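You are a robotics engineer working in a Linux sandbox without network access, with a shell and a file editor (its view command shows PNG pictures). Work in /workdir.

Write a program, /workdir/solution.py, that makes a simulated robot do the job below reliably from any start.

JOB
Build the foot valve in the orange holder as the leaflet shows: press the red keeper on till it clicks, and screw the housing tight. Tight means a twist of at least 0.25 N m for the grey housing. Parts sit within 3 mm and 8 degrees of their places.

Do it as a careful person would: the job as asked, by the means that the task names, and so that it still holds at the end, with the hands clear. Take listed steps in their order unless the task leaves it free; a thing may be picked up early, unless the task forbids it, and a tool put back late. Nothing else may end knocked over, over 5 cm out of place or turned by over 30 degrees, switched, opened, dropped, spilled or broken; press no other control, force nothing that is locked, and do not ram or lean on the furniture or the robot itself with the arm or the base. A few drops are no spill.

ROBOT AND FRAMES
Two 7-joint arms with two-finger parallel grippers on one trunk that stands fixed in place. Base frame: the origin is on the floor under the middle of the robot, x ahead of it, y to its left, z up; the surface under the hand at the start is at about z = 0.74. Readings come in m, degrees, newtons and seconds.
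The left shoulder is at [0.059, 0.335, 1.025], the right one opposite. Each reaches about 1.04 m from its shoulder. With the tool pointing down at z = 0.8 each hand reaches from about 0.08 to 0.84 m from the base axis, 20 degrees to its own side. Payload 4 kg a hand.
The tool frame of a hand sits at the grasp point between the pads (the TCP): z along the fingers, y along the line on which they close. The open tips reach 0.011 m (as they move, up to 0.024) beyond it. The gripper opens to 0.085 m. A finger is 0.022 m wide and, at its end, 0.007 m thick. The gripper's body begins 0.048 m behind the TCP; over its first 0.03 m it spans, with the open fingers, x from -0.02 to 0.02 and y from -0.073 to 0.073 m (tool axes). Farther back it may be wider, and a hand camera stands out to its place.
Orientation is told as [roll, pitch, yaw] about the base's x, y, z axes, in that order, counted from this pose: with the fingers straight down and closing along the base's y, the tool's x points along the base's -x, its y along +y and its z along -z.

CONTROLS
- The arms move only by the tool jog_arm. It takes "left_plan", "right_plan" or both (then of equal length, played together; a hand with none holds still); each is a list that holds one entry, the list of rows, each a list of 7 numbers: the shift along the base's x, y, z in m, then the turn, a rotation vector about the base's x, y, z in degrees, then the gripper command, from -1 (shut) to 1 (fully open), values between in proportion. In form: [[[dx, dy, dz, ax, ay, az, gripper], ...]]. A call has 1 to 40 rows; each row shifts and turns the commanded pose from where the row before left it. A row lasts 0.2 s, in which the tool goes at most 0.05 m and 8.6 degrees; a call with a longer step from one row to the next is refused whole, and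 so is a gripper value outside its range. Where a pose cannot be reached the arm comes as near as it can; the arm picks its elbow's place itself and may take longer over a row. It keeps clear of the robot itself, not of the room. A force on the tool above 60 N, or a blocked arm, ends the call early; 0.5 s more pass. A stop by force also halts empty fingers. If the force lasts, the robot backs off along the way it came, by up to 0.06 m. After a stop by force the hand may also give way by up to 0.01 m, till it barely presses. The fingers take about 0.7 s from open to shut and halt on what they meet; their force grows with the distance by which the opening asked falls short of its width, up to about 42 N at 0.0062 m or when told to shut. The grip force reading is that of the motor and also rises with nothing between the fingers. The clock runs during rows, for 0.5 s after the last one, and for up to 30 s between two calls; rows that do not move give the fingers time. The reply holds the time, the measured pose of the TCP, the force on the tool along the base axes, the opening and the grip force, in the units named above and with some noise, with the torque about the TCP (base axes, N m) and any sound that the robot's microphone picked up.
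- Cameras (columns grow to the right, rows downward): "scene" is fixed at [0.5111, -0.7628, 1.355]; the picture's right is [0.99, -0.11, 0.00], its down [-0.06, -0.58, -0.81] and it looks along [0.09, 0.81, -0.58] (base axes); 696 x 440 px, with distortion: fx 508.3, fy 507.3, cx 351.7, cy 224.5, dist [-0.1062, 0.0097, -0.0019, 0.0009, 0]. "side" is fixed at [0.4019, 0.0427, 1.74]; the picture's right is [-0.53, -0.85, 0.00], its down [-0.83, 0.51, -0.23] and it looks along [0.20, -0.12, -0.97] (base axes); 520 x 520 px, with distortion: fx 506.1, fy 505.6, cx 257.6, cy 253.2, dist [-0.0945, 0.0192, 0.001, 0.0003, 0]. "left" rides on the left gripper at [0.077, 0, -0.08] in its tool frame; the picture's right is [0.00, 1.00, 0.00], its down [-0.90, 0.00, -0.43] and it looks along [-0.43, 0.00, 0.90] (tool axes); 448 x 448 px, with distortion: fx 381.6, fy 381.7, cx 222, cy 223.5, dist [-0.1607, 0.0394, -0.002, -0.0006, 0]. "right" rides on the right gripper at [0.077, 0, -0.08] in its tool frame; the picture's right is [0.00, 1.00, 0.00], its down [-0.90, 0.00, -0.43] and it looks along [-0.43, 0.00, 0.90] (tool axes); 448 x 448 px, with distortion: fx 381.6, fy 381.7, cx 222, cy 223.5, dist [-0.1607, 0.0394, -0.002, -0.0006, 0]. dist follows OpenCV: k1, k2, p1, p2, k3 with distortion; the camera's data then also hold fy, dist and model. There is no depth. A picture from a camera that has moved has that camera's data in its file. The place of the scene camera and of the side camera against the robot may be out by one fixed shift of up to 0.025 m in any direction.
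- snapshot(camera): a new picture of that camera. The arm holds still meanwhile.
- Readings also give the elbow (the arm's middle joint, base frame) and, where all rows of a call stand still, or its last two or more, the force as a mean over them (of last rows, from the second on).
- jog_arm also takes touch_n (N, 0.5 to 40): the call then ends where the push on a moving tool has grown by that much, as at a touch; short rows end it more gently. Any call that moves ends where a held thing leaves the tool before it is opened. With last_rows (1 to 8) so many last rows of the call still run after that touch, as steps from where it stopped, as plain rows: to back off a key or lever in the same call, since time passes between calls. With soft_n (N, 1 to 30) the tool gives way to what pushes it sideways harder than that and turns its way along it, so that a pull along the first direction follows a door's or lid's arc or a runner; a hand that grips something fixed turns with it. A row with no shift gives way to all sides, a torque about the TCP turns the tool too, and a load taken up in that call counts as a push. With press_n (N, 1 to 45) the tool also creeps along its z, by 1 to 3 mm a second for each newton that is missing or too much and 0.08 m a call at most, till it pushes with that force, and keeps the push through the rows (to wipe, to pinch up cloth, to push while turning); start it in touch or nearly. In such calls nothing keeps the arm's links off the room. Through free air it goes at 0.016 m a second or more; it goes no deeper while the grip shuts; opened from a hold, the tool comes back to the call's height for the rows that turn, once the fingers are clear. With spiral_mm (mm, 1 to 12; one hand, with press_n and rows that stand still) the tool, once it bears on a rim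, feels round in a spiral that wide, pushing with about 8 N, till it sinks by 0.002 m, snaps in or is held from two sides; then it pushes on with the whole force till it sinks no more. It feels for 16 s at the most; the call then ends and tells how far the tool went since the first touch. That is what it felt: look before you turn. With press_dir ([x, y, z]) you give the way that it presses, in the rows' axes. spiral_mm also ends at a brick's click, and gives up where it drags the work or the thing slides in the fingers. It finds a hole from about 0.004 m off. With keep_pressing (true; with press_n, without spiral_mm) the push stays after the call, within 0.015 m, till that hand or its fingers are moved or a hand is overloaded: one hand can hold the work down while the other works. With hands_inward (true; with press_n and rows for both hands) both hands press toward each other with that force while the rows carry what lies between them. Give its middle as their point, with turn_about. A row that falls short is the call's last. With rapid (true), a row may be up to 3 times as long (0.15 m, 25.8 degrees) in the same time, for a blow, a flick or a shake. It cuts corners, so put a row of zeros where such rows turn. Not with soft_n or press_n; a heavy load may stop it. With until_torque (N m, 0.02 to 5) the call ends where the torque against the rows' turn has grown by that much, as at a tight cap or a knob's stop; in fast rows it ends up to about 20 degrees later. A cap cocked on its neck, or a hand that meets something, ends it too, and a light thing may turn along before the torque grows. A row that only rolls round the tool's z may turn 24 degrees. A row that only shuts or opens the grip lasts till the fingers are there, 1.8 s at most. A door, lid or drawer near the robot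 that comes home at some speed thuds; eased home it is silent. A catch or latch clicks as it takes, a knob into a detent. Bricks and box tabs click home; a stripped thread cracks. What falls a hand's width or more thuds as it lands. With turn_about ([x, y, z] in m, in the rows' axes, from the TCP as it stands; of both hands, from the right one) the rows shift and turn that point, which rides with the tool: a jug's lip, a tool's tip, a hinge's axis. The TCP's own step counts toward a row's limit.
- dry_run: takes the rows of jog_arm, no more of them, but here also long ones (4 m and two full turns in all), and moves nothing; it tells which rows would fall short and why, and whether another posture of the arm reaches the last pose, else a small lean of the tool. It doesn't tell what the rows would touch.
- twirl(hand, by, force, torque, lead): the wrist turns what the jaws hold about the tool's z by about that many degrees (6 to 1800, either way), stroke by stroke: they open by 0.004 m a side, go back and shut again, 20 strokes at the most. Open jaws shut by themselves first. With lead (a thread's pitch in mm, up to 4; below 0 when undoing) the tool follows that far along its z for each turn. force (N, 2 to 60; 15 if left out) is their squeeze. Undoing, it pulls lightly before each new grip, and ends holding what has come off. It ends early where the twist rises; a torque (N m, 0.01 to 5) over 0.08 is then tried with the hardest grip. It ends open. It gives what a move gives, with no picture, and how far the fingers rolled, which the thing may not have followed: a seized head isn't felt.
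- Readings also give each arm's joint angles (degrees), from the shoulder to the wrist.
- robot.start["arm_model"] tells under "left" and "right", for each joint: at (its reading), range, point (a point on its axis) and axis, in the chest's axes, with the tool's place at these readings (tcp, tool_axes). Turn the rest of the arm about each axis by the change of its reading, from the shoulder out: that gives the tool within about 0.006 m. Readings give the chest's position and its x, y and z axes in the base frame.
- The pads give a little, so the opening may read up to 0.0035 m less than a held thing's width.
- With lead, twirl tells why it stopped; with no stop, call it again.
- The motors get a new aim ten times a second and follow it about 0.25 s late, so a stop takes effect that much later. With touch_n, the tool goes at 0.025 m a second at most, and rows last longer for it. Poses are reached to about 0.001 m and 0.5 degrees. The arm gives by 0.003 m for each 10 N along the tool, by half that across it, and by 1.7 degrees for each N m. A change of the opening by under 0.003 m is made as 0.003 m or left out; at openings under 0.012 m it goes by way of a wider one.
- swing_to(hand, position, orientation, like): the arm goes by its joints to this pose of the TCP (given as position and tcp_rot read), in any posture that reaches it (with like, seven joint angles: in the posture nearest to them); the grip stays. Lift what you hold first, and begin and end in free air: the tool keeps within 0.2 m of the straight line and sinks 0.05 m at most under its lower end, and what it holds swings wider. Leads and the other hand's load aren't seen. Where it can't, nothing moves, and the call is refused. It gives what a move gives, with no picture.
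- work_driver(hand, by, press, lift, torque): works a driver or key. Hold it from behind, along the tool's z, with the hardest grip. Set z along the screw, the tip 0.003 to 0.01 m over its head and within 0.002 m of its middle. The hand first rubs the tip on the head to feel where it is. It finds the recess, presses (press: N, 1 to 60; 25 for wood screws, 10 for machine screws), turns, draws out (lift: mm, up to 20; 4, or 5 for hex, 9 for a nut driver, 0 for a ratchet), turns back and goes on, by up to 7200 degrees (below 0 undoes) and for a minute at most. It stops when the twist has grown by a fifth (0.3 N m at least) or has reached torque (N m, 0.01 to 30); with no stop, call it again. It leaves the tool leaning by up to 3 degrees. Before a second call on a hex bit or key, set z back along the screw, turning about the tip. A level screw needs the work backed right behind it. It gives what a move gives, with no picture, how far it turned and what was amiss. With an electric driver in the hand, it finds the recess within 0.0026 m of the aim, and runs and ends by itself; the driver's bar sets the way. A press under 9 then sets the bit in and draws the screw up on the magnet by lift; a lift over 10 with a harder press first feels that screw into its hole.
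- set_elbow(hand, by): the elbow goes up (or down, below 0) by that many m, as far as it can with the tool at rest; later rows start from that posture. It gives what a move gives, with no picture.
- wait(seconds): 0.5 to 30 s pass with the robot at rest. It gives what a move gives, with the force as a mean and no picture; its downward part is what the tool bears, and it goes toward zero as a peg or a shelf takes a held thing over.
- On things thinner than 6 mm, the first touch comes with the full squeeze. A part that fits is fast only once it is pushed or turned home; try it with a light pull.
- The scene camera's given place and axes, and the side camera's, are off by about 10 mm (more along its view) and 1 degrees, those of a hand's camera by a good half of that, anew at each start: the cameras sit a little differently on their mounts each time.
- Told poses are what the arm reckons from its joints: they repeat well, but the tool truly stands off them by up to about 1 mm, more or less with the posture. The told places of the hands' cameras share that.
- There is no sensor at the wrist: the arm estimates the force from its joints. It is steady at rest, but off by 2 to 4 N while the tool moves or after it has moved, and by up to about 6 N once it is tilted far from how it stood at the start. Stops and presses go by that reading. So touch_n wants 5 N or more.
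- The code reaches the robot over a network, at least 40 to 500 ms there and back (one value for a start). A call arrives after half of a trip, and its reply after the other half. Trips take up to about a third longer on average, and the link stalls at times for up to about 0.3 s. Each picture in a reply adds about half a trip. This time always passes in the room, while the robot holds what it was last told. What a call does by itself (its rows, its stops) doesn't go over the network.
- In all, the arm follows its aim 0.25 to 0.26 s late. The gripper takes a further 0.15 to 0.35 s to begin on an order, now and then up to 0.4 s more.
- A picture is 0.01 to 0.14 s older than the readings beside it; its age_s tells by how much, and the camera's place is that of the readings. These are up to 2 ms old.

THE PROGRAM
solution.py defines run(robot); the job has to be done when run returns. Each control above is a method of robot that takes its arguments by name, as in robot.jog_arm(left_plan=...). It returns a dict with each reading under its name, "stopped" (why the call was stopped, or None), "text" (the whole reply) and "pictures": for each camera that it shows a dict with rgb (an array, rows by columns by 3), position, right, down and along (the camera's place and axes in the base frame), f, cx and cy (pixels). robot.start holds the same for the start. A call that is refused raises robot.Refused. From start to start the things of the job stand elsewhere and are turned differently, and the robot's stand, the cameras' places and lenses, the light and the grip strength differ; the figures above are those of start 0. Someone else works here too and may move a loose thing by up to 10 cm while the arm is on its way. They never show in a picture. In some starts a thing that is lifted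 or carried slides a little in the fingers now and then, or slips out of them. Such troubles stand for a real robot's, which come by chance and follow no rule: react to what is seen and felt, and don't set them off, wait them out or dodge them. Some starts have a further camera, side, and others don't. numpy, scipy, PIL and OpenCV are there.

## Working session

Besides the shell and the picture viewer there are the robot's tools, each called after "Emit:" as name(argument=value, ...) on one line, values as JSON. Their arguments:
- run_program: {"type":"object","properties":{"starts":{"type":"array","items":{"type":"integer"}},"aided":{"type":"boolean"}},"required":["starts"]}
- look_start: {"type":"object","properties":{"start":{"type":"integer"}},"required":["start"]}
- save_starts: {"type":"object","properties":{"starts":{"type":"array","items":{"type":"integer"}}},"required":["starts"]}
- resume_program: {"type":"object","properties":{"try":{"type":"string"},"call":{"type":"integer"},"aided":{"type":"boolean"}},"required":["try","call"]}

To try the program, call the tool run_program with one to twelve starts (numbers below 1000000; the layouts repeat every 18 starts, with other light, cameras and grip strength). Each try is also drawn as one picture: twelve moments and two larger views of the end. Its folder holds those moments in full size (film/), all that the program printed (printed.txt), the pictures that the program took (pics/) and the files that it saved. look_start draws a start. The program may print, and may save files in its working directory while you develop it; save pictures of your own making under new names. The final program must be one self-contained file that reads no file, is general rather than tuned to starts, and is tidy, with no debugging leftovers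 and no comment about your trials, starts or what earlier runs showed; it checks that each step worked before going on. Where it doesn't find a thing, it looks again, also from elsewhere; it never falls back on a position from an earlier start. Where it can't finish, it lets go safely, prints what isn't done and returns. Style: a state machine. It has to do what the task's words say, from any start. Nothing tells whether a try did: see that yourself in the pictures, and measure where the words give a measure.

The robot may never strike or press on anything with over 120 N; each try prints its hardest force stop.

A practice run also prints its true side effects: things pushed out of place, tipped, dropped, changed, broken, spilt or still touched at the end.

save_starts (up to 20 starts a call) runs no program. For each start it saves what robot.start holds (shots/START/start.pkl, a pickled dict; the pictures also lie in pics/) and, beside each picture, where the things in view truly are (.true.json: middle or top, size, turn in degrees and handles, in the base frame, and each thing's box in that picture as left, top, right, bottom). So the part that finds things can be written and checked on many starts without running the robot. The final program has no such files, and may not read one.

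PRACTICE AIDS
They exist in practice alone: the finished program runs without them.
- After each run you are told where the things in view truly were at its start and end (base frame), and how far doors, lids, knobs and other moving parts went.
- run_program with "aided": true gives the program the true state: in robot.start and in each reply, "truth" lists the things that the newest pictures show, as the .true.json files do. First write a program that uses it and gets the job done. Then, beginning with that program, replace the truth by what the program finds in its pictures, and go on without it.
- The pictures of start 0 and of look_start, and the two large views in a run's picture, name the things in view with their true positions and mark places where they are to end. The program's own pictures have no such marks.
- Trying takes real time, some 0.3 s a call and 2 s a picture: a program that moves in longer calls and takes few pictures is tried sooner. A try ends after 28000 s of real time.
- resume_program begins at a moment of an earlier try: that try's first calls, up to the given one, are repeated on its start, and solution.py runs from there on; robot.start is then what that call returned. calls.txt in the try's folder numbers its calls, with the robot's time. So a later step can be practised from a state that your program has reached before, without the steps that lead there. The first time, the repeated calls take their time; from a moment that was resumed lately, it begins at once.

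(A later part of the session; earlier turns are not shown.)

```bash
cd /workdir/dev && cat p5*.py
```

```text
# ---------------------------------------------------------------- the bench

LIKELY = 0.55


def lattice(size, step):
    """Points all over a level rectangle that is centred on the origin."""
    lines = [np.linspace(-side / 2, side / 2, math.ceil(side / step) + 1) for side in size]
    return np.array(list(itertools.product(*lines, [0.0])))


def on_bobbin(part, pose):
    return abs(pose.p[2] - BOBBIN_TOP) < 1.5 * MM and pose.axis[2] > 0.99 and any(part in pair for pair in STRIPS)


class Bench:
    """What is known to stand on the table."""

    def __init__(self):
        self.leaflet = None
        self.built, self.loose, self.strips, self.bobbins = {}, {}, {}, {}
        self.refuted = []

    def cover(self, but=None):
        return [(part, pose) for part, pose in {**self.built, **self.loose}.items() if part is not but]

    def slabs(self):
        """The holder's plate and the bobbin strips: the middle of each one's top, and its size."""
        plate = [(self.built[HOLDER], PLATE)] if self.built else []
        return plate + [(pose, STRIPS[pair]) for pair, pose in self.strips.items()]

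    def ground(self, place):
        return max([TABLE] + [pose.p[2] for pose, size in self.slabs()
                              if (np.abs(pose.inverse()(place)[:2]) < size / 2).all()])

    def note(self, part, pose):
        """Remember where a loose part is; one on a bobbin also tells where its strip is."""
        former, self.loose[part] = self.loose.get(part), pose
        if not on_bobbin(part, pose):
            return
        pair = next(pair for pair in STRIPS if part in pair)
        self.bobbins[part] = pose.p
        ends = [self.loose[other].p for other in pair if other in self.loose and on_bobbin(other, self.loose[other])]
        if len(ends) == 2 and abs(np.linalg.norm(ends[1] - ends[0]) - STRIPS[pair][0] + 0.065) < 0.02:
            self.strips[pair] = Pose([*np.mean(ends, 0)[:2], STRIP_TOP], turn(UP, heading(ends[1] - ends[0])))
        elif pair in self.strips and former and on_bobbin(part, former):
            self.strips[pair] = self.strips[pair].moved(pose.p - former.p)

    def before_leaflet(self, points):
        """How far the points stay in front of the leaflet."""
        if not self.leaflet:
            return 1.0
        x, y, z = self.leaflet.inverse()(points.reshape(-1, 3)).T
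        ahead = z * math.sin(LEAFLET_LEAN) - x * math.cos(LEAFLET_LEAN)
        return np.maximum(ahead, np.abs(y) - LEAFLET_WIDTH / 2 - 0.05).min()

    def allows(self, part, place):
        """Whether it is worth looking for the part at the place."""
        place = np.array([*place[:2], TABLE])
        if part in (SPRING, SEAT) and np.linalg.norm(
                np.abs(self.built[HOLDER].inverse()(place)[:2]) - SCREWS) < 8 * MM:
            return False
        return (0.25 < place[0] < 0.95 and abs(place[1]) < 0.62 and self.before_leaflet(place) > 3 * MM
                and all(other is not part or np.linalg.norm((at - place)[:2]) > 0.012 for other, at in self.refuted))

    def doubt(self, part, pose):
        """What tells against a resting pose: it is inside another part, tipped, in the air or far from the last."""
        middle, level = part.shape.middle(pose), part.shape.lowest(pose)
        nearest = min([1.0] + [np.hypot(*(at(other.shape.skin) - middle)[:, :2].T).min()
                               for other, at in self.cover(part)])
        if nearest < 0.4 * part.shape.radius or not self.allows(part, middle):
            return math.inf
        afloat = not on_bobbin(part, pose) and abs(level - self.ground(middle)) > MM
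        moved = np.linalg.norm(part.shape.middle(self.loose.get(part, pose)) - middle)
        return 0.04 * (pose.axis[2] < 0.9) + 0.1 * afloat + 0.15 * ramp(moved, 0.01, 0.05)

    def find(self, part, views, astray=False):
        """The pose of the part that the views bear out best, or None. One that is astray may lean on something."""
        levels = [PLATE_TOP] if part is HOLDER else [TABLE, STRIP_TOP, BOBBIN_TOP, PLATE_TOP]
        shape, cover, guesses = part.shape, self.cover(part), []
        for view in views:
            for pose in sightings(view, part, levels[::2], lambda place: self.allows(part, place), cover)[:4]:
                sight = shape.middle(pose) - view.camera.p
                guesses += [pose.moved(sight * (level - shape.lowest(pose)) / sight[2]) for level in levels]
        guesses.sort(key=lambda pose: self.doubt(part, pose) - rating(part, pose, views, cover, 1.5 * MM))
        found = [confirm(part, pose, views, cover) for pose in guesses[:6]]
        found = [(score - self.doubt(part, pose), pose) for score, pose in found]
        if astray:
            leaning = [unconfined(part, pose, views, cover) for pose in guesses[:2] + perches(part, views, cover)[:5]]
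            found += [(score - 0.25, pose) for score, pose in leaning
                      if shape.lowest(pose) > TABLE - 3 * MM and self.allows(part, shape.middle(pose))]
        return max([(LIKELY, None)] + found, key=lambda item: item[0])[1]

    def place_of(self, part, height):
        """The upright pose on the axis of what takes the part, so many mm over the holder's floor."""
        base, holder = self.built[part.fit.base], self.built[HOLDER]
        rise = holder.p[2] + height * MM - base.p[2]
        return Pose(base(UP * rise), turn(UP, heading(base.R[:, 0])))

    def obstacles(self, but):
        """Points on everything but the valve, one loose part and the bobbin under that."""
        points = [pose(part.shape.skin) for part, pose in self.cover(but) if part is HOLDER or part in self.loose]
        points += [pose(lattice(size, 5 * MM)) for pose, size in self.slabs()]
        own = self.loose[but].p if but in self.loose and self.loose[but].p[2] > STRIP_TOP + 3 * MM else np.zeros(3)
        for pair, pose in self.strips.items():
            bobbins = pose(lattice([STRIPS[pair][0] - 0.05, 0.014], 5 * MM) + 14 * MM * UP)
            points.append(bobbins[np.linalg.norm(bobbins - own, axis=1) > 0.03])
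        return np.vstack(points)

    def aloft(self, pose, load, low=False):
        """The pose, raised and drawn back till the load (points in tool axes) is clear of everything.

        A low pose only clears what is near it, so that a part which slips out has not far to fall.
        """
        points = pose(load)
        floor = np.full(len(points), TABLE + (0.04 if low else 0.08))
        for part, at in self.cover():
            near = np.hypot(*(points - part.shape.middle(at))[:, :2].T) < (part.shape.bulk + 0.035 if low else math.inf)
            floor[near] = np.maximum(floor[near], at(part.shape.skin)[:, 2].max() + 0.02)
        pose = pose.moved(UP * max(0, (floor - points[:, 2]).max()))
        return pose.moved(-X * 1.3 * max(0, 0.015 - self.before_leaflet(pose(load))))


# ---------------------------------------------------------------- planning

class Grasp(NamedTuple):
    """A hand's hold on a part: hold is the part's pose in tool axes, opening is for letting go."""
    hand: Hand
    part: Part
    grip: Grip
    hold: Pose
    opening: float

    @property
    def lean(self):
        return angle(self.hold.axis, -UP)

    @property
    def boxes(self):
        return hand_boxes(self.grip.width * MM, self.opening)

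    def tool(self, pose):
        return pose @ self.hold.inverse()


def proper_ways(part, rest):
    """(cost, grip, fingertips' pose at the spot, how far they can go past it) for the part's own grips."""
    if rest.axis[2] < 0.99:
        rest = rest @ Pose(np.zeros(3), turn(UP, heading(-rest.R[2])))
    for (rank, grip), lean, offset in itertools.product(enumerate(part.grips), range(-180, 180, 5), (0, -6, 6)):
        tips = tool_pose(np.array([0, grip.aside, grip.height]) * MM, 0, lean) @ Pose(X * offset * MM)
        x, y, z = tips.inverse()(part.shape.middles).T / MM
        proud = (np.abs(x) < 11.5) & (np.abs(y) > grip.width / 2 + 0.8) & (np.abs(y) < grip.width / 2 + 20)
        depth = z[proud].min(initial=grip.depth + 0.6) - 0.6
        for spin in range(0, 360, 15) if depth > 1.5 else ():
            yield 0.5 * rank + abs(offset) / 8, grip, rest @ Pose(np.zeros(3), turn(UP, spin)) @ tips, depth


def makeshift_ways(part, rest):
    """The same for taking the part anyhow, from above, only to put it somewhere else."""
    middle, skin = part.shape.middle(rest), rest(part.shape.skin)
    for yaw, lean, offset in itertools.product(range(0, 360, 15), (0, -15, 15, 30), (0, -6, 6, -11, 11)):
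        tips = tool_pose(middle, yaw, lean) @ Pose(X * offset * MM)
        x, y, z = tips.inverse()(skin).T
        between = y[(np.abs(x) < 11 * MM) & (z < 7 * MM)]
        if np.ptp(between) < 0.07:
            grip = Grip(round(np.ptp(between) / MM), part.shape.height / 2 / MM, lean=-1)
            yield 2 + abs(offset) / 8, grip, tips @ Pose(Y * (between.max() + between.min()) / 2), 7


class Planner:
    """Chooses how to take a part and how to put it in its place, or else down in a handier pose."""

    def __init__(self, bench, hands, part, failed):
        self.bench, self.hands, self.part, self.failed = bench, hands, part, failed
        self.around = bench.obstacles(part)
        points = np.vstack([self.around] + [at(other.shape.skin) for other, at in bench.built.items()])
        shadows = np.vstack([points[k::3] - UP * 0.012 * (k + 1) for k in range(3)])
        self.obstacles = np.vstack([points, shadows[shadows[:, 2] > TABLE]])

    def handiness(self, hand, tool):
        """A cost for bringing the hand to the pose; higher where something like it has failed."""
        return hand.effort(tool) + hand.turning(tool) + 2 * sum(
            other is hand and np.linalg.norm(tool.p - pose.p) < 0.04 and np.trace(tool.R @ pose.R.T) > 2.8
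            for other, pose in self.failed)

    def crowding(self, grasp, tool, ground, obstacles):
        """A cost for the hand coming near to anything but the ground under its fingertips."""
        boxes = grasp.boxes
        reach = tool(corners(boxes))
        lowest = reach[..., 2].min(1)
        near = obstacles[(obstacles[:, 2] > max(ground + MM, lowest.min() - 0.012))
                         & (np.abs(obstacles - tool.p).max(1) < 0.2)]
        fingers, body = np.split(gaps(boxes, tool.inverse()(near)), [2])
        gap = min(fingers.min(), body.min() - 4 * MM, lowest[2] - ground - 2 * MM, lowest[3:].min() - ground - 12 * MM,
                  self.bench.before_leaflet(reach) - 8 * MM, gaps(boxes[3:], grasp.hold(self.part.shape.skin)).min())
        return max(0, 8 - gap / MM) / 5 if gap > MM and lowest.min() > ground - MM else math.inf

    def best(self, grasp, options, obstacles):
        """Of the options (cost, tool pose), the one that costs least with the hand's trouble added."""
        best = math.inf, None
        for cost, tool in sorted(options, key=lambda item: item[0]):
            cost += self.handiness(grasp.hand, tool) if cost < best[0] else 0
            cost += self.crowding(grasp, tool, TABLE, obstacles) if cost < best[0] else 0
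            best = min(best, (cost, tool), key=lambda item: item[0])
        return best

    def fitting(self, grasp):
        """The best tool pose that engages the held part in its place."""
        if grasp.lean > grasp.grip.lean + 3 or grasp.grip.lean < 0:
            return math.inf, None
        place = self.bench.place_of(self.part, self.part.fit.engaged)
        spins = range(0, 360, 60 if self.part.keyed else 15)
        return self.best(grasp, [(0, grasp.tool(place.moved(0, UP * spin))) for spin in spins], self.around)

    def free_spots(self):
        """Clear places within easy reach of a hand that also reaches the holder. The ring needs its bobbin."""
        if self.part is O_RING and O_RING in self.bench.bobbins:
            return [(0, self.bench.bobbins[O_RING] + 4 * MM * UP)]
        entry = self.bench.place_of(self.part, self.part.fit.entry + 0.9 * self.part.shape.height / MM)
        fitters = [hand for hand in self.hands if hand.effort(tool_pose(entry.p, 180)) < math.inf] or self.hands
        spots = []
        for spot in lattice([0.24, 0.8], 0.04) + [0.53, 0, TABLE]:
            room = np.hypot(*(self.obstacles - spot)[:, :2].T).min() - self.part.shape.bulk
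            if room > 0.02 and any(hand.strain(tool_pose(spot + 0.1 * UP, 180)) < 0.85 for hand in fitters):
                spots.append((20 * max(0, 0.06 - room) + np.linalg.norm(spot - entry.p), spot))
        return sorted(spots, key=lambda item: item[0])[:42:6]

    def setting_down(self, grasp):
        """The best tool pose from which the part, let go, will stand, or else lie with its top toward the robot."""
        shape, options = self.part.shape, []
        for lean, (tilt, leeway) in itertools.product(range(-60, 61, 5), self.part.rests):
            tool = tool_pose(np.zeros(3), 0, lean)
            held = tool @ grasp.hold
            off = abs(angle(held.axis, UP) - tilt)
            lowest = tool(corners(grasp.boxes))[..., 2].min(1) - np.array([0.5, 0.5, 4, 14, 14, 14, 14]) * MM
            fall = max(0, shape.lowest(held) - lowest.min())
            if off > leeway or fall > (3 * MM if shape.height > 0.05 else 12 * MM):
                continue
            lay = Pose([*-shape.middle(held)[:2], fall - shape.lowest(held)]) @ tool
            cost = 4 * bool(tilt) + tilt / 45 + off / leeway + fall / MM / 5
            for yaw, (more, spot) in itertools.product(range(0, 360, 30), self.free_spots):
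                if not tilt % 180 or abs(wrap(heading(held.axis) + yaw)) >= 89:
                    options.append((cost + more, Pose(spot, turn(UP, yaw)) @ lay))
        return self.best(grasp, options, self.obstacles)

    def grasps(self, ways, rest, ground):
        """The grasps that come of the ways to take the part and are within reach, with their costs."""
        for (cost, grip, tips, depth), margin in itertools.product(ways, (9 * MM, 4.5 * MM)):
            if tips.axis[2] > -0.7:
                continue
            opening = grip.width * MM + 2 * margin
            height = tips.p[2] - ground - np.abs(tips.R[2, :2]) @ [11 * MM, opening / 2 + 8 * MM]
            depth = min(depth, (height - (-0.3 if grip.aside else 0.7) * MM) / -tips.axis[2] / MM)
            tool = tips.moved(tips.axis * (depth * MM - fingertip(grip.width * MM)))
            cost += (grip.depth - depth) / 5 + abs(tool.R[2, 1]) * 3 + (9 - margin / MM) / 10
            for hand in self.hands if depth > max(1.5, grip.depth - 6) else ():
                yield cost + self.handiness(hand, tool), Grasp(hand, self.part, grip, tool.inverse() @ rest, opening)

    def pick(self):
        """The best way to take the part, with what follows from it in mind; or None."""
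        part, rest = self.part, self.bench.loose[self.part]
        ground = min(self.bench.ground(part.shape.middle(rest)), part.shape.lowest(rest))
        onward, best = {}, (math.inf, None)
        for ways in (proper_ways, makeshift_ways):
            for cost, grasp in sorted(self.grasps(ways(part, rest), rest, ground), key=lambda item: item[0]):
                kind = grasp.hand, grasp.grip, *np.round(grasp.hold.axis, 1)
                if cost + onward.get(kind, 0) < best[0]:
                    cost += self.crowding(grasp, grasp.tool(rest), ground, self.obstacles)
                if cost < best[0] and kind not in onward:
                    onward[kind] = self.fitting(grasp)[0]
                    if onward[kind] == math.inf and best[0] > cost + 5:
                        onward[kind] = 5 + self.setting_down(grasp)[0]
                best = min(best, (cost + onward.get(kind, 0), grasp), key=lambda item: item[0])
            if part is O_RING or (best[1] and len(self.failed) < 3):
                break
        return best[1]
```

```bash
cd /workdir/dev && cat p6*.py
```

```text
# ---------------------------------------------------------------- the job

SQUEEZE = 4.5 * MM                # how far under a part's width the fingers are told to go
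PRESSES = (28, 38, 45)            # N on the keeper, till it clicks
TORQUE, THREAD_PITCH = 0.4, 2.0
PROBES = ((0, 0), (0, 0), (1, 0), (-1, 0), (0, 1), (0, -1), (2, 0), (-2, 0))
MOST_SETBACKS = 10


class State(Enum):
    SURVEY = auto()
    CALIBRATE = auto()
    TAKE_STOCK = auto()
    LOCATE = auto()
    PICK = auto()
    SET_DOWN = auto()
    INSERT = auto()
    SCREW = auto()
    INSPECT = auto()
    CLICK = auto()
    NEXT_PART = auto()
    RECOVER = auto()
    FINISH = auto()
    END = auto()


class Job:
    """The state machine. Each state is the method of its name, which returns the next state."""

    def __init__(self, robot):
        self.robot, self.bench = robot, Bench()
        self.hands = [Hand(robot, name) for name in ('left', 'right')]
        self.todo = list(PARTS)
        self.state, self.surveys, self.views = State.SURVEY, 0, []
        self.grasp = None
        self.setbacks, self.misses, self.failed = 0, 0, []

    @property
    def part(self):
        return self.todo[0]

    def run(self):
        while self.state is not State.END:
            try:
                self.state = getattr(self, self.state.name.lower())()
            except (Setback, self.robot.Refused) as setback:
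                self.state = self.after(setback)

    def after(self, setback):
        if self.state is State.FINISH:
            return State.END
        print(f'Setback with the {self.part.name}: {setback}')
        if isinstance(setback, Slipped) and self.grasp:
            self.lose_sight(self.grasp.hand.tool(self.grasp.hold.p))
        self.setbacks += 1
        return State.RECOVER if self.setbacks <= MOST_SETBACKS else State.FINISH

    # ------------------------------------------------------------ moving and looking

    def load(self, hand):
        """Points, in tool axes, that bound the hand and what it holds."""
        points = corners(hand_boxes(min(hand.asked, hand.opening), max(hand.asked, hand.opening)))
        if self.grasp and self.grasp.hand is hand:
            return np.vstack([points, self.grasp.hold(self.part.shape.skin)])
        return points

    def route(self, hand, goal):
        load = self.load(hand)
        return hand.route(hand.aim, goal, lambda pose: self.bench.aloft(pose, load))

    def go(self, hand, goal):
        """Go to the goal over everything, by way of a fresh posture if the arm can't do so as it is."""
        step = 0.035 if not self.grasp else 0.012 if self.part is O_RING else 0.025
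        poses = self.route(hand, goal)
        if not hand.can_follow(poses):
            hand.follow([poses[0]], step)
            hand.rise(max(0, hand.home.p[2] - hand.aim.p[2]), step)
            hand.swing(hand.home)
            poses = self.route(hand, goal)
            if not hand.can_follow(poses):
                raise Setback(f'the {hand.name} arm does not reach')
        hand.follow(poses, step)

    def travel(self, hand, goal):
        for other in self.hands:
            if other is not hand and np.linalg.norm(other.aim.p - other.home.p) > 0.02:
                self.go(other, other.home)
        self.go(hand, goal)

    def vantage(self, hands, point, distance, used=()):
        """A hand and a pose from which its camera sees the point, in another way than from the used ones."""
        options, cover = [], [item for item in self.bench.cover()
                              if np.linalg.norm((item[0].shape.middle(item[1]) - point)[:2]) > 0.02]
        for hand, yaw, lean in itertools.product(hands, range(0, 360, 30), (25, 10, 0, -15, -30)):
            pose = tool_pose(point, yaw, lean)
            camera = pose @ hand.mount
            pose = pose.moved(point - distance * camera.axis - camera.p)
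            lift = self.bench.aloft(pose, self.load(hand)).p - pose.p
            pose = pose.moved(camera.axis * lift[2] / camera.axis[2])
            strain = max(hand.strain(pose), 0.8)
            if strain < 0.95 and self.bench.before_leaflet(pose(self.load(hand))) > 0.02:
                novelty = min([2] + [min(1, angle(camera.axis, (other @ hand.mount).axis) / 35)
                                     + min(1, np.linalg.norm(rotvec(pose.R @ other.R.T)) / 120) for other in used])
                cost = (2 * strain + abs(lean) / 100 + hand.turning(pose) + np.linalg.norm(pose.p - hand.aim.p)
                        + hidden(point[None], pose(hand.mount.p), cover)[0] - novelty)
                options.append((cost, hand, pose))
        if not options:
            raise Setback('there is no way to look at it')
        return min(options, key=lambda item: item[0])[1:]

    def study(self, point, distance, used=()):
        """Two views of the point from places side by side."""
        hand, pose = self.vantage(self.hands, point, distance, used)
        self.travel(hand, pose)
        first = hand.look()
        sides = [pose.moved(side * 0.38 * distance * pose.R[:, 1]) for side in (1, -1)]
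        self.go(hand, hand.within_reach(self.bench.aloft(min(sides, key=hand.strain), self.load(hand))))
        return [first, hand.look()]

    def lose_sight(self, place):
        """Nothing is held any more; the part is thought to be somewhere about the place."""
        self.grasp = None
        self.bench.loose[self.part] = self.part.shape.resting(place, TABLE)

    def check_hold(self, view, felt=False):
        """See how the part sits between the fingers."""
        score, hold = in_hand(self.part, self.grasp.hold, self.grasp.grip, view, felt)
        if score < LIKELY:
            raise Setback('it is not seen between the fingers')
        self.grasp = self.grasp._replace(hold=hold)

    def let_go(self):
        """Open the fingers and lift them clear; the part's pose as it was let go."""
        grasp, self.grasp = self.grasp, None
        pose = grasp.hand.tool @ grasp.hold
        grasp.hand.grip(grasp.opening)
        self.lift_clear(grasp.hand)
        return pose

    def lift_clear(self, hand):
        clear = self.bench.aloft(hand.aim, self.load(hand))
        hand.rise(0.015, 5 * MM)
        hand.rise(max(0, clear.p[2] - hand.aim.p[2]), 0.012)

    # ------------------------------------------------------------ getting to know the bench

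    def survey(self):
        """Photograph the whole table; each further time from somewhat other places."""
        shift = np.array([(0, 0, 0), (-0.03, -0.06, -0.03), (0.02, 0.05, 0.03)][self.surveys % 3])
        for hand in self.hands if not self.surveys else ():
            hand.swing(hand.home)
        self.surveys, self.views = self.surveys + 1, []
        for hand in self.hands:
            for x, y in ((0.44, 0.33), (0.67, 0.33), (0.67, 0.1), (0.44, 0.1)):
                self.travel(hand, hand.within_reach(tool_pose([x, hand.side * y, 1.0] + shift, 180, -25)))
                self.views.append((hand, hand.look()))
        return State.TAKE_STOCK if self.bench.built else State.CALIBRATE

    def calibrate(self):
        """Find the holder, and from several views of it how each camera really sits on its hand."""
        views = [view for hand, view in self.views]
        self.bench.leaflet = find_leaflet(views)
        sighted = [(rating(HOLDER, pose, [view]), pose) for view in views if (pose := self.bench.find(HOLDER, [view]))]
        if not sighted:
            raise Setback('the holder is not found')
        holder = max(sighted, key=lambda item: item[0])[1]
        own = {hand: [view for owner, view in self.views if owner is hand] for hand in self.hands}
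        for hand in self.hands:
            used = []
            for distance in (0.19, 0.19, 0.26, 0.19, 0.26):
                used.append(self.vantage([hand], holder.p, distance, used)[1])
                self.travel(hand, used[-1])
                own[hand].append(hand.look())
        holder, mounts = calibrate(holder, list(own.values()))
        for hand, mount in zip(self.hands, mounts):
            hand.mount = mount
            if rating(HOLDER, holder, [view.remounted(mount) for view in own[hand]]) < LIKELY:
                raise Setback(f'the {hand.name} camera does not agree on where the holder is')
        self.bench.built[HOLDER] = holder
        return State.TAKE_STOCK

    def take_stock(self):
        """Find the loose parts in the survey's pictures, the big ones first."""
        views = [view.remounted(hand.mount) for hand, view in self.views]
        self.bench.loose.clear()
        for part in sorted(self.todo, key=lambda part: -part.shape.bulk):
            if pose := self.bench.find(part, views):
                self.bench.note(part, pose)
        if self.part not in self.bench.loose:
            raise Setback('it is not found')
        return State.LOCATE

    def locate(self):
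        """Look closely at the part, and farther round if it is not where it was."""
        part, bench = self.part, self.bench
        if part not in bench.loose:
            return State.SURVEY
        point, used = part.shape.middle(bench.loose[part]), []
        for distance in (0.21, 0.3, 0.21, 0.21):
            views = self.study(point, distance, used)
            pose = bench.find(part, views)
            if not pose and distance > 0.21:
                break
            used = [] if pose else [views[0].tool]
            if pose:
                bench.note(part, pose)
                point, former = part.shape.middle(pose), point
                if distance == 0.21 and np.linalg.norm(point - former) < 0.02:
                    return State.PICK
        bench.refuted.append((part, point))
        del bench.loose[part]
        raise Setback('it is not where it seemed to be')

    # ------------------------------------------------------------ handling a part

    def pick(self):
        part, bench = self.part, self.bench
        rest, grasp = bench.loose[part], Planner(bench, self.hands, part).pick(self.failed)
        if not grasp:
            raise Setback('there is no way to take it')
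        hand, tool = grasp.hand, grasp.tool(rest)
        self.failed.append((hand, tool.R))
        hand.grip(grasp.opening)
        height = rest(part.shape.skin)[:, 2].max() + 0.02 - tool(self.load(hand))[:, 2].min()
        self.travel(hand, hand.within_reach(tool.moved(UP * height)))
        view = hand.look()
        score, seen = confirm(part, Trace(view, part, rest).search(2 * MM, UP)[1], [view], bench.cover(part))
        if score < 0.8 * LIKELY or np.linalg.norm(part.shape.middle(seen) - part.shape.middle(rest)) > 5 * MM:
            self.failed.pop()
            raise Setback('it has moved')
        tool = grasp.tool(seen if angle(seen.axis, rest.axis) < 20 else rest)
        hand.follow([tool.moved(UP * (height - 0.012))], 0.01)
        if hand.sink(height - 0.012) and hand.tool.p[2] > tool.p[2] + 2 * MM:
            raise Setback('the fingers met something on the way to it')
        self.close_on(grasp)
        self.grasp = grasp._replace(hold=hand.tool.inverse() @ seen if angle(seen.axis, rest.axis) < 20 else grasp.hold)
        self.grasp.hold.p[1] -= self.grasp.hold(UP * grasp.grip.height * MM)[1]
        del bench.loose[part]
        self.lift_clear(hand)
        self.check_hold(hand.look())
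        self.failed.pop()
        self.misses = 0
        return State.INSERT

    def close_on(self, grasp):
        hand, width = grasp.hand, grasp.grip.width * MM
        hand.grip(width - (3.5 * MM if self.part is O_RING else SQUEEZE))
        if self.part is O_RING:
            self.ease_grip(hand)
        elif not -3 * MM < hand.opening - width < 2 * MM:
            hand.grip(grasp.opening)
            raise Setback(f'the fingers closed to {hand.opening / MM:.0f} mm')

    @staticmethod
    def ease_grip(hand):
        """Find the opening at which the fingers just hold the ring, so that it stays round."""
        touching = hand.opening
        asked = touching - 0.4 * MM
        for _ in range(14):
            hand.grip(touching + 4 * MM)
            hand.grip(asked)
            if 0.3 <= hand.squeeze <= 0.9:
                return
            asked += math.copysign(0.1 * MM, hand.squeeze - 0.6)
        hand.grip(touching + 0.012)
        raise Setback('no light hold on it is found')

    def set_down(self):
        """Put the held part on a clear spot, from where it can be taken anew."""
        hand, part = self.grasp.hand, self.part
        tool = Planner(self.bench, self.hands, part).setting_down(self.grasp)[1]
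        if not tool:
            raise Setback('there is no way to put it down')
        goal = tool @ self.grasp.hold
        self.travel(hand, tool.moved(0.03 * UP))
        self.check_hold(hand.look())
        held = hand.tool @ self.grasp.hold
        tool = self.grasp.tool(Pose(goal.p, align(held.axis, goal.axis) @ held.R))
        hand.follow([tool.moved(8 * MM * UP)], 0.01)
        hand.sink(0.014)
        self.bench.loose[part] = goal
        self.let_go()
        return State.LOCATE

    def lookout(self, tool):
        """A pose over the fitting pose from which the camera sees both the held part and its place."""
        hand, part, base = self.grasp.hand, self.part, self.part.fit.base
        points = self.bench.built[base](base.shape.skin)
        points = points[points[:, 2] > points[:, 2].max() - 8 * MM]
        tool = tool.moved(UP * max(0, self.bench.aloft(tool, self.load(hand)).p[2] - tool.p[2]))
        across = tool.R[:, 1]
        poses = [hand.within_reach(tool.moved(ahead * cross(UP, across) + aside * across))
                 for ahead, aside in itertools.product((0, -0.015, -0.03, -0.045, 0.03), (0, 0.03, -0.03))]

        def merit(pose):
            view = self.views[0][1].placed(pose, hand.opening, hand.mount)
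            seen = view.shows(points) & ~hidden(points, view.camera.p, [(part, pose @ self.grasp.hold)])
            return seen.mean() - 4 * np.linalg.norm(pose.p - tool.p)

        return max(poses, key=merit)

    def insert(self):
        """Hold the part over its place, measure the one against the other, and lower it in."""
        hand, part, bench, fit = self.grasp.hand, self.part, self.bench, self.part.fit
        tool = Planner(bench, self.hands, part).fitting(self.grasp)[1]
        if not tool or self.misses == len(PROBES):
            return State.SET_DOWN
        self.travel(hand, self.lookout(tool))
        view = hand.look()
        self.check_hold(view, felt=self.misses > 0)
        held, known = hand.tool @ self.grasp.hold, bench.built[fit.base]
        base = refine(fit.base, known, [view], bench.cover(fit.base) + [(part, held)], place=1.5, height=0.3,
                      tilt=1 if fit.base is SEAT else 0.01)
        entry = base @ known.inverse() @ bench.place_of(part, fit.entry)
        axes = align(held.axis, UP) @ held.R
        if part.keyed:
            axes = turn(UP, wrap(heading(entry.R[:, 0]) - heading(axes[:, 0]), 60)) @ axes
        ahead, aside = np.array(PROBES[self.misses]) * MM
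        across = hand.tool.R[:, 1]
        tool = self.grasp.tool(Pose(entry.p + ahead * cross(UP, across) + aside * across, axes))
        over = tool.moved(UP * (hand.aim.p[2] - tool.p[2]))
        start = max(5 * MM, 3 * MM + (tool @ self.grasp.hold).p[2] - tool(self.load(hand))[:, 2].min())
        hand.follow([hand.within_reach(over), tool.moved(UP * start)], 0.01)
        if not hand.sink(start + 4 * MM, step=MM):
            hand.sink((fit.entry - fit.home - 1) * MM, step=2 * MM)
        held = hand.tool @ self.grasp.hold
        if held.p[2] > bench.place_of(part, fit.engaged).p[2]:
            felt = held.moved(UP * (entry.p[2] - 0.8 * MM - held.p[2]))
            self.grasp, self.misses = self.grasp._replace(hold=hand.tool.inverse() @ felt), self.misses + 1
            self.lift_clear(hand)
            return State.INSERT
        if part is HOUSING:
            return State.SCREW
        bench.built[part] = bench.place_of(part, fit.home)
        self.let_go()
        return State.INSPECT

    def screw(self):
        """Turn the housing down its thread till it resists with the full torque, twice over."""
        hand, tight = self.grasp.hand, 0
        self.bench.built[HOUSING] = self.bench.place_of(HOUSING, HOUSING.fit.entry)
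        grasp, self.grasp = self.grasp, None
        for _ in range(6):
            reply = hand.read(self.robot.twirl(hand=hand.name, by=1080, force=25, torque=TORQUE,
                                               lead=THREAD_PITCH), fresh=True)
            tight = tight + 1 if 'rose to the torque' in (reply['stopped'] or '') else 0
            if tight == 2:
                break
        hand.asked = max(hand.opening, grasp.opening)
        self.lift_clear(hand)
        if tight < 2:
            self.lose_sight(self.bench.built.pop(HOUSING).p)
            raise Setback('it does not get tight')
        return State.INSPECT

    def inspect(self):
        """See that the part sits in its place."""
        part, bench, fit = self.part, self.bench, self.part.fit
        views = self.study(part.shape.middle(bench.place_of(part, fit.home)), 0.19)
        cover = bench.cover(part)
        guess = max((bench.place_of(part, height) for height in np.arange(fit.home, fit.entry + 2, 2)),
                    key=lambda pose: rating(part, pose, views, cover, MM))
        pose = refine(part, guess, views, cover, place=1, height=1.5, tilt=2)
        high = (pose.p[2] - bench.place_of(part, fit.home).p[2]) / MM
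        if rating(part, pose, views, cover) < LIKELY or high > 2.5:
            self.lose_sight(bench.built.pop(part).p)
            raise Setback('it does not sit in its place')
        bench.built[part] = pose
        return State.CLICK if part is KEEPER else State.NEXT_PART

    def click(self):
        """Press the keeper home with the shut fingertips."""
        top = self.bench.built[KEEPER](UP * KEEPER.shape.height)
        tools = [tool_pose(top + UP * fingertip(0), yaw) for yaw in range(0, 360, 30)]
        hand, tool = min(itertools.product(self.hands, tools),
                         key=lambda item: item[0].effort(item[1]) + item[0].turning(item[1]) + item[0].strain(item[1]))
        hand.grip(0)
        self.travel(hand, tool.moved(8 * MM * UP))
        hand.sink(0.014, step=2 * MM)
        clicked = any(hand.jog([STILL] * 8, press_n=force).get('heard') for force in PRESSES)
        hand.back_off()
        self.lift_clear(hand)
        if not clicked:
            raise Setback('it does not click')
        return State.NEXT_PART

    def next_part(self):
        self.todo.pop(0)
        self.setbacks, self.failed = 0, []
        return State.LOCATE if self.todo else State.FINISH

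    # ------------------------------------------------------------ trouble, and the end

    def recover(self):
        """Get the hands clear, and take the work up where things now stand."""
        for hand in self.hands:
            if self.bench.aloft(hand.aim, self.load(hand)).p[2] > hand.aim.p[2] + 5 * MM:
                self.lift_clear(hand)
        if self.grasp:
            hand = self.grasp.hand
            if hand.opening > hand.asked + 1.5 * MM:
                return State.SET_DOWN if self.setbacks % 2 == 0 else State.INSERT
            self.lose_sight(hand.tool(self.grasp.hold.p))
        if self.part in self.bench.built:
            return State.INSPECT
        return State.LOCATE

    def finish(self):
        """Leave nothing in the hands, move them away and tell how far the job has got."""
        if self.todo:
            print('Not done: ' + ', '.join(part.name for part in self.todo))
        else:
            print('The foot valve is built: the keeper has clicked and the housing is tight.')
        if self.grasp:
            self.set_down()
        for hand in self.hands:
            self.go(hand, hand.home)
        return State.END


def run(robot):
    Job(robot).run()
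```

```bash
cd /workdir/dev && cat hooks.py logs.py lib.py chain.py
```

```text
# ======================= dev hooks
import pickle, time, traceback
np.set_printoptions(precision=1,suppress=True,linewidth=200)
LOG=[]; CUR={'job':None,'calls':0,'t':0,'truth':{}}
def _tag():
    j=CUR['job']; return (j.part.name if j.todo else '-')+'/'+j.state.name
class Spy:
    def __init__(s,r): s.r=r; s.start=r.start; s.Refused=r.Refused
    def __getattr__(s,n):
        def call(**k):
            r=getattr(s.r,n)(**k); CUR['calls']+=1; CUR['t']=r.get('time',CUR['t']); CUR['last']=r
            if n=='snapshot': CUR['pic']=r['pictures'][k['camera']]; CUR['truth']={t['name']:t for t in r.get('truth',[])}
            if r.get('heard'): print('    heard',r['heard'])
            if r.get('stopped') and 'as much as was asked' not in r['stopped']: print('    stop:',r['stopped'][:200])
            if n=='dry_run' and 'fall short' in r['text']: print('    dry:',r['text'][:260].replace('\n',' '))
            if n=='twirl': print('    twirl',r.get('fingers rolled'),r[k['hand']+'_position'])
            return r
        return call
def _true(part):
    for n,t in CUR['truth'].items():
        if n.endswith(part.name): return t
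def _err(part,pose):
    t=_true(part)
    return '' if not t or pose is None else 'err %s tilt %.0f/%s'%((part.shape.middle(pose)-t['centre'])*1e3,angle(pose.axis,UP),t['tilt'])
_look=Hand.look
def look(h):
    v=_look(h); j=CUR['job']; p=dict(CUR['pic'])
    LOG.append((_tag(),h.name,p,(h.tool.p,h.tool.R),h.opening,(h.mount.p,h.mount.R),CUR['truth'],
      {k:{a.name:(b.p,b.R) for a,b in d.items()} for k,d in(('built',j.bench.built),('loose',j.bench.loose))},j.grasp and (j.grasp.hold.p,j.grasp.hold.R,j.grasp.grip[:])))
    return v
Hand.look=look
_sink=Hand.sink
def sink(h,depth,**k):
    z=h.aim.p.copy(); r=_sink(h,depth,**k); j=CUR['job']
    print('    sink',r,'went %.1f of %.1f'%((z[2]-h.tool.p[2])*1e3,depth*1e3),'side',(h.tool.p-z)[:2]*1e3,'bottom %.1f'%((h.tool@j.grasp.hold).p[2]*1e3-750) if j.grasp else '','F',h.force); return r
Hand.sink=sink
_follow=Hand.follow
def follow(h,poses,*a,**k):
    try: return _follow(h,poses,*a,**k)
    except Setback:
        print('    HELD',(h.tool.p-poses[-1].p)*1e3,rotvec(h.tool.R@poses[-1].R.T),'at',h.tool.p*1e3,h.angles(h.tool),'F',h.force,CUR['last'].get(h.name+'_joint angles'),CUR['last']['text'][:150].replace('\n',' ')); raise
Hand.follow=follow
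_inh=in_hand
def in_hand(part,hold,grip,view,felt=False):
    s,h=_inh(part,hold,grip,view,felt); g=UP*grip.height*MM
    print('    in-hand #%d %.2f'%(len(LOG)-1,s),(h(g)-hold(g))*1e3,rotvec(h.R@hold.R.T),_err(part,view.tool@h)); return s,h
_find=Bench.find
def find(b,part,views):
    p=_find(b,part,views)
    if part is not HOLDER: print('    find #%d'%(len(LOG)-1),part.name,p and ('%.2f'%rating(part,p,views,b.cover(part)),np.round(part.shape.middle(p)*1e3).tolist(),round(angle(p.axis,UP))),_err(part,p) if len(views)==2 else '')
    return p
Bench.find=find
_refine=refine
def refine(part,pose,views,cover=(),**k):
    p=_refine(part,pose,views,cover,**k)
    if 'place' in k:
        z=CUR['job'].bench.built[HOLDER]; print('    refine #%d'%(len(LOG)-1),part.name,'%.2f'%rating(part,p,views,cover),'moved',(part.shape.middle(p)-part.shape.middle(pose))*1e3,'at',(p.p-z.p)*1e3,'tilt %.1f'%angle(p.axis,UP),_err(part,p))
    return p
_pick=Planner.pick
def pick(P,failed):
    g=_pick(P,failed)
    if g: print('    plan',g.hand.name,'w',g.grip.width,'open %.0f'%(g.opening*1e3),g.hand.angles(g.tool(P.bench.loose[P.part])),'phi %.0f'%g.lean)
    return g
Planner.pick=pick
_close=Job.close_on
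def close_on(j,g):
    c=CUR['calls']; _close(j,g); print('    closed %.1f force %.1f calls %d'%(g.hand.opening*1e3,g.hand.squeeze,CUR['calls']-c))
Job.close_on=close_on
def _wrap(name):
    f=getattr(Job,name)
    def g(j):
        print('%s call %d t %.0f cpu %.0f'%(_tag(),CUR['calls'],CUR['t'],time.process_time()),flush=True)
        r=f(j)
        if name=='calibrate': print('    holder',j.bench.built[HOLDER].p*1e3,*[np.r_[(h.mount.p-CAMERA_MOUNT.p)*1e3,rotvec(h.mount.R@CAMERA_MOUNT.R.T)] for h in j.hands])
        return r
    setattr(Job,name,g)
for _s in State:
    if _s is not State.END: _wrap(_s.name.lower())
def run(robot):
    j=CUR['job']=Job(Spy(robot))
    try: j.run()
    except Exception: print('CRASH',traceback.format_exc())
    finally:
        for l in LOG: l[2]['rgb']=cv2.imencode('.png',np.ascontiguousarray(l[2]['rgb']))[1]
        pickle.dump(LOG,open('log.pkl','wb'))
exec(open('/workdir/dev/lib.py').read())
np.set_printoptions(precision=2,suppress=True,linewidth=180)
N={p.name:p for p in PARTS+(HOLDER,)}
class Shot:
    def __init__(s,l,run,k):
        s.tag,s.hand,s._p,s._t,s.opening,s._m,s.truth,w,g=l; s.run,s.k=run,k
        s.part=N.get(s.tag.split('/')[0]); s.state=s.tag.split('/')[1]; s.tool=Pose(*s._t)
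        s.built={N[n]:Pose(*p) for n,p in w['built'].items()}; s.loose={N[n]:Pose(*p) for n,p in w['loose'].items()}
        s.hold=g and Pose(g[0],g[1]); s.grip=g and Grip(*g[2])
    def view(s): return View(dict(s._p,rgb=cv2.imdecode(s._p['rgb'],1)),s.tool,s.opening,Pose(*s._m))
    def true(s,part=None):
        for n,t in s.truth.items():
            if n.endswith((part or s.part).name): return t
    def bench(s):
        b=Bench(); b.built=dict(s.built)
        for p,at in s.loose.items(): b.note(p,at)
        return b
def shots(run):
    d=glob.glob('/workdir/runs/'+run)[0]
    return [Shot(l,os.path.basename(d),k) for k,l in enumerate(pickle.load(open(d+'/log.pkl','rb')))]
def runs(pat): return sorted(os.path.basename(os.path.dirname(f)) for f in glob.glob('/workdir/runs/'+pat+'/log.pkl'))
def label(im,t): cv2.putText(im,t,(3,14),0,.45,(255,0,0),1); return im
import pickle,sys,glob,json,os
_src=''.join(open('/workdir/dev/'+f).read() for f in sorted(os.listdir('/workdir/dev')) if f[0]=='p' and f[1].isdigit() and f.endswith('.py'))
exec(compile(_src,'solution_src','exec'))
def rot_of(rpy): return Rotation.from_euler('xyz',rpy,degrees=True).as_matrix()@POINTING_DOWN
def overlay(view,items,half=80,sc=4,centre=None,flip=False):
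    c=view.project(items[0][1](np.array([0,0,items[0][0].height/2]))) if centre is None else np.array(centre)
    M=np.array([[sc,0,-(c[0]-half)*sc],[0,sc,-(c[1]-half)*sc]],float); n=int(2*half*sc)
    im=cv2.warpAffine(np.ascontiguousarray(view.rgb[...,::-1]),M,(n,n),flags=cv2.INTER_CUBIC)
    for shape,pose in items:
        idx,border=shape.edges(pose.inverse()(view.camera.p)); P=pose(shape.middles[idx])
        ok=view.shows(P); uv=view.project(P)@M[:,:2].T+M[:,2]
        for q,b,o in zip(uv,border,ok):
            if o: cv2.circle(im,(int(round(q[0])),int(round(q[1]))),1,(0,255,0) if b else (255,0,255),-1)
    return im[::-1,::-1].copy() if flip else im
def grid(ims,cols,size=None):
    if size: ims=[cv2.resize(i,(size,size),interpolation=cv2.INTER_AREA) for i in ims]
    H=max(i.shape[0] for i in ims); W=max(i.shape[1] for i in ims); rows=(len(ims)+cols-1)//cols
    M=np.zeros((rows*H,cols*W,3),np.uint8)
    for k,i in enumerate(ims): M[k//cols*H:k//cols*H+i.shape[0],k%cols*W:k%cols*W+i.shape[1]]=i
    return M
exec(open('dev/lib.py').read())
import time
np.set_printoptions(precision=2,suppress=True,linewidth=160)
exec(open('dev/layouts.py').read().split("if __name__")[0])
K=pickle.load(open('dev/known.pkl','rb'))
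class Rb: pass
def bench_of(s):
    T=LAY[s]; b=Bench(); b.built[HOLDER]=Pose([*H[str(s)],PLATE_TOP])
    for k in K:
        if k%18==s: b.leaflet=Pose(*K[k][1])
    for part in PARTS:
        t=[t for n,t in T.items() if n.endswith(part.name)][0]
        lv=t['foot_top_z'][0]; lv=min([TABLE,STRIP_TOP,BOBBIN_TOP],key=lambda l:abs(l-lv))
        b.note(part,part.shape.resting(np.array(t['centre']),lv,t['tilt']%180,t['yaw']+30*part.keyed+90*(part is SPRING)))
    r=Rb(); r.start=pickle.load(open(f'shots/{s}/start.pkl','rb')); hs=[Hand(r,n) for n in('left','right')]
    for h in hs: h.aim=h.home; h.roll=0
    return b,hs
def chain(b,hs,part,most=6):
    out=[]
    for k in range(most):
        t0=time.time(); P=Planner(b,hs,part,[]); g=P.pick()
        if not g: out.append('NO PLAN'); return False,out
        tool=g.tool(b.loose[part]); c,f=P.fitting(g); kind='fit'
        if not f: c,f=P.setting_down(g); kind='down'
        if not f: out.append('NO DOWN'); return False,out
        at=f@g.hold; A=lambda p:'/'.join('%.0f'%a for a in g.hand.angles(p)[1:][np.abs(g.hand.angles(p)[1:])>.9]) or '0'
        out.append('%s%.0f%s %s>%s %s'%(g.hand.name[0],g.grip.width,'' if g.grip in part.grips else '*',A(tool),A(f),kind if kind=='fit' else 't%.0f+%.0f'%(angle(at.axis,UP),(part.shape.lowest(at)-TABLE)*1e3))+' (%.0fs)'%(time.time()-t0))
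        if kind=='fit': return True,out
        tilt=min(part.rests,key=lambda r:abs(r[0]-angle(at.axis,UP))/r[1])[0]
        b.note(part,part.shape.resting(part.shape.middle(at),TABLE if part is not O_RING else BOBBIN_TOP,tilt,heading(at.axis)))
    return False,out
if __name__=='__main__':
  for s in (list(map(int,sys.argv[1:])) or range(18)):
    b,hs=bench_of(s); line=[]
    for part in PARTS:
        ok,out=chain(b,hs,part); line.append(part.name[:4]+' '+', '.join(out))
        b.built[part]=b.place_of(part,part.fit.home); del b.loose[part]
    print(s,' | '.join(line).replace(' fit','').replace(' (0s)','').replace(' (1s)',''),flush=True)
```

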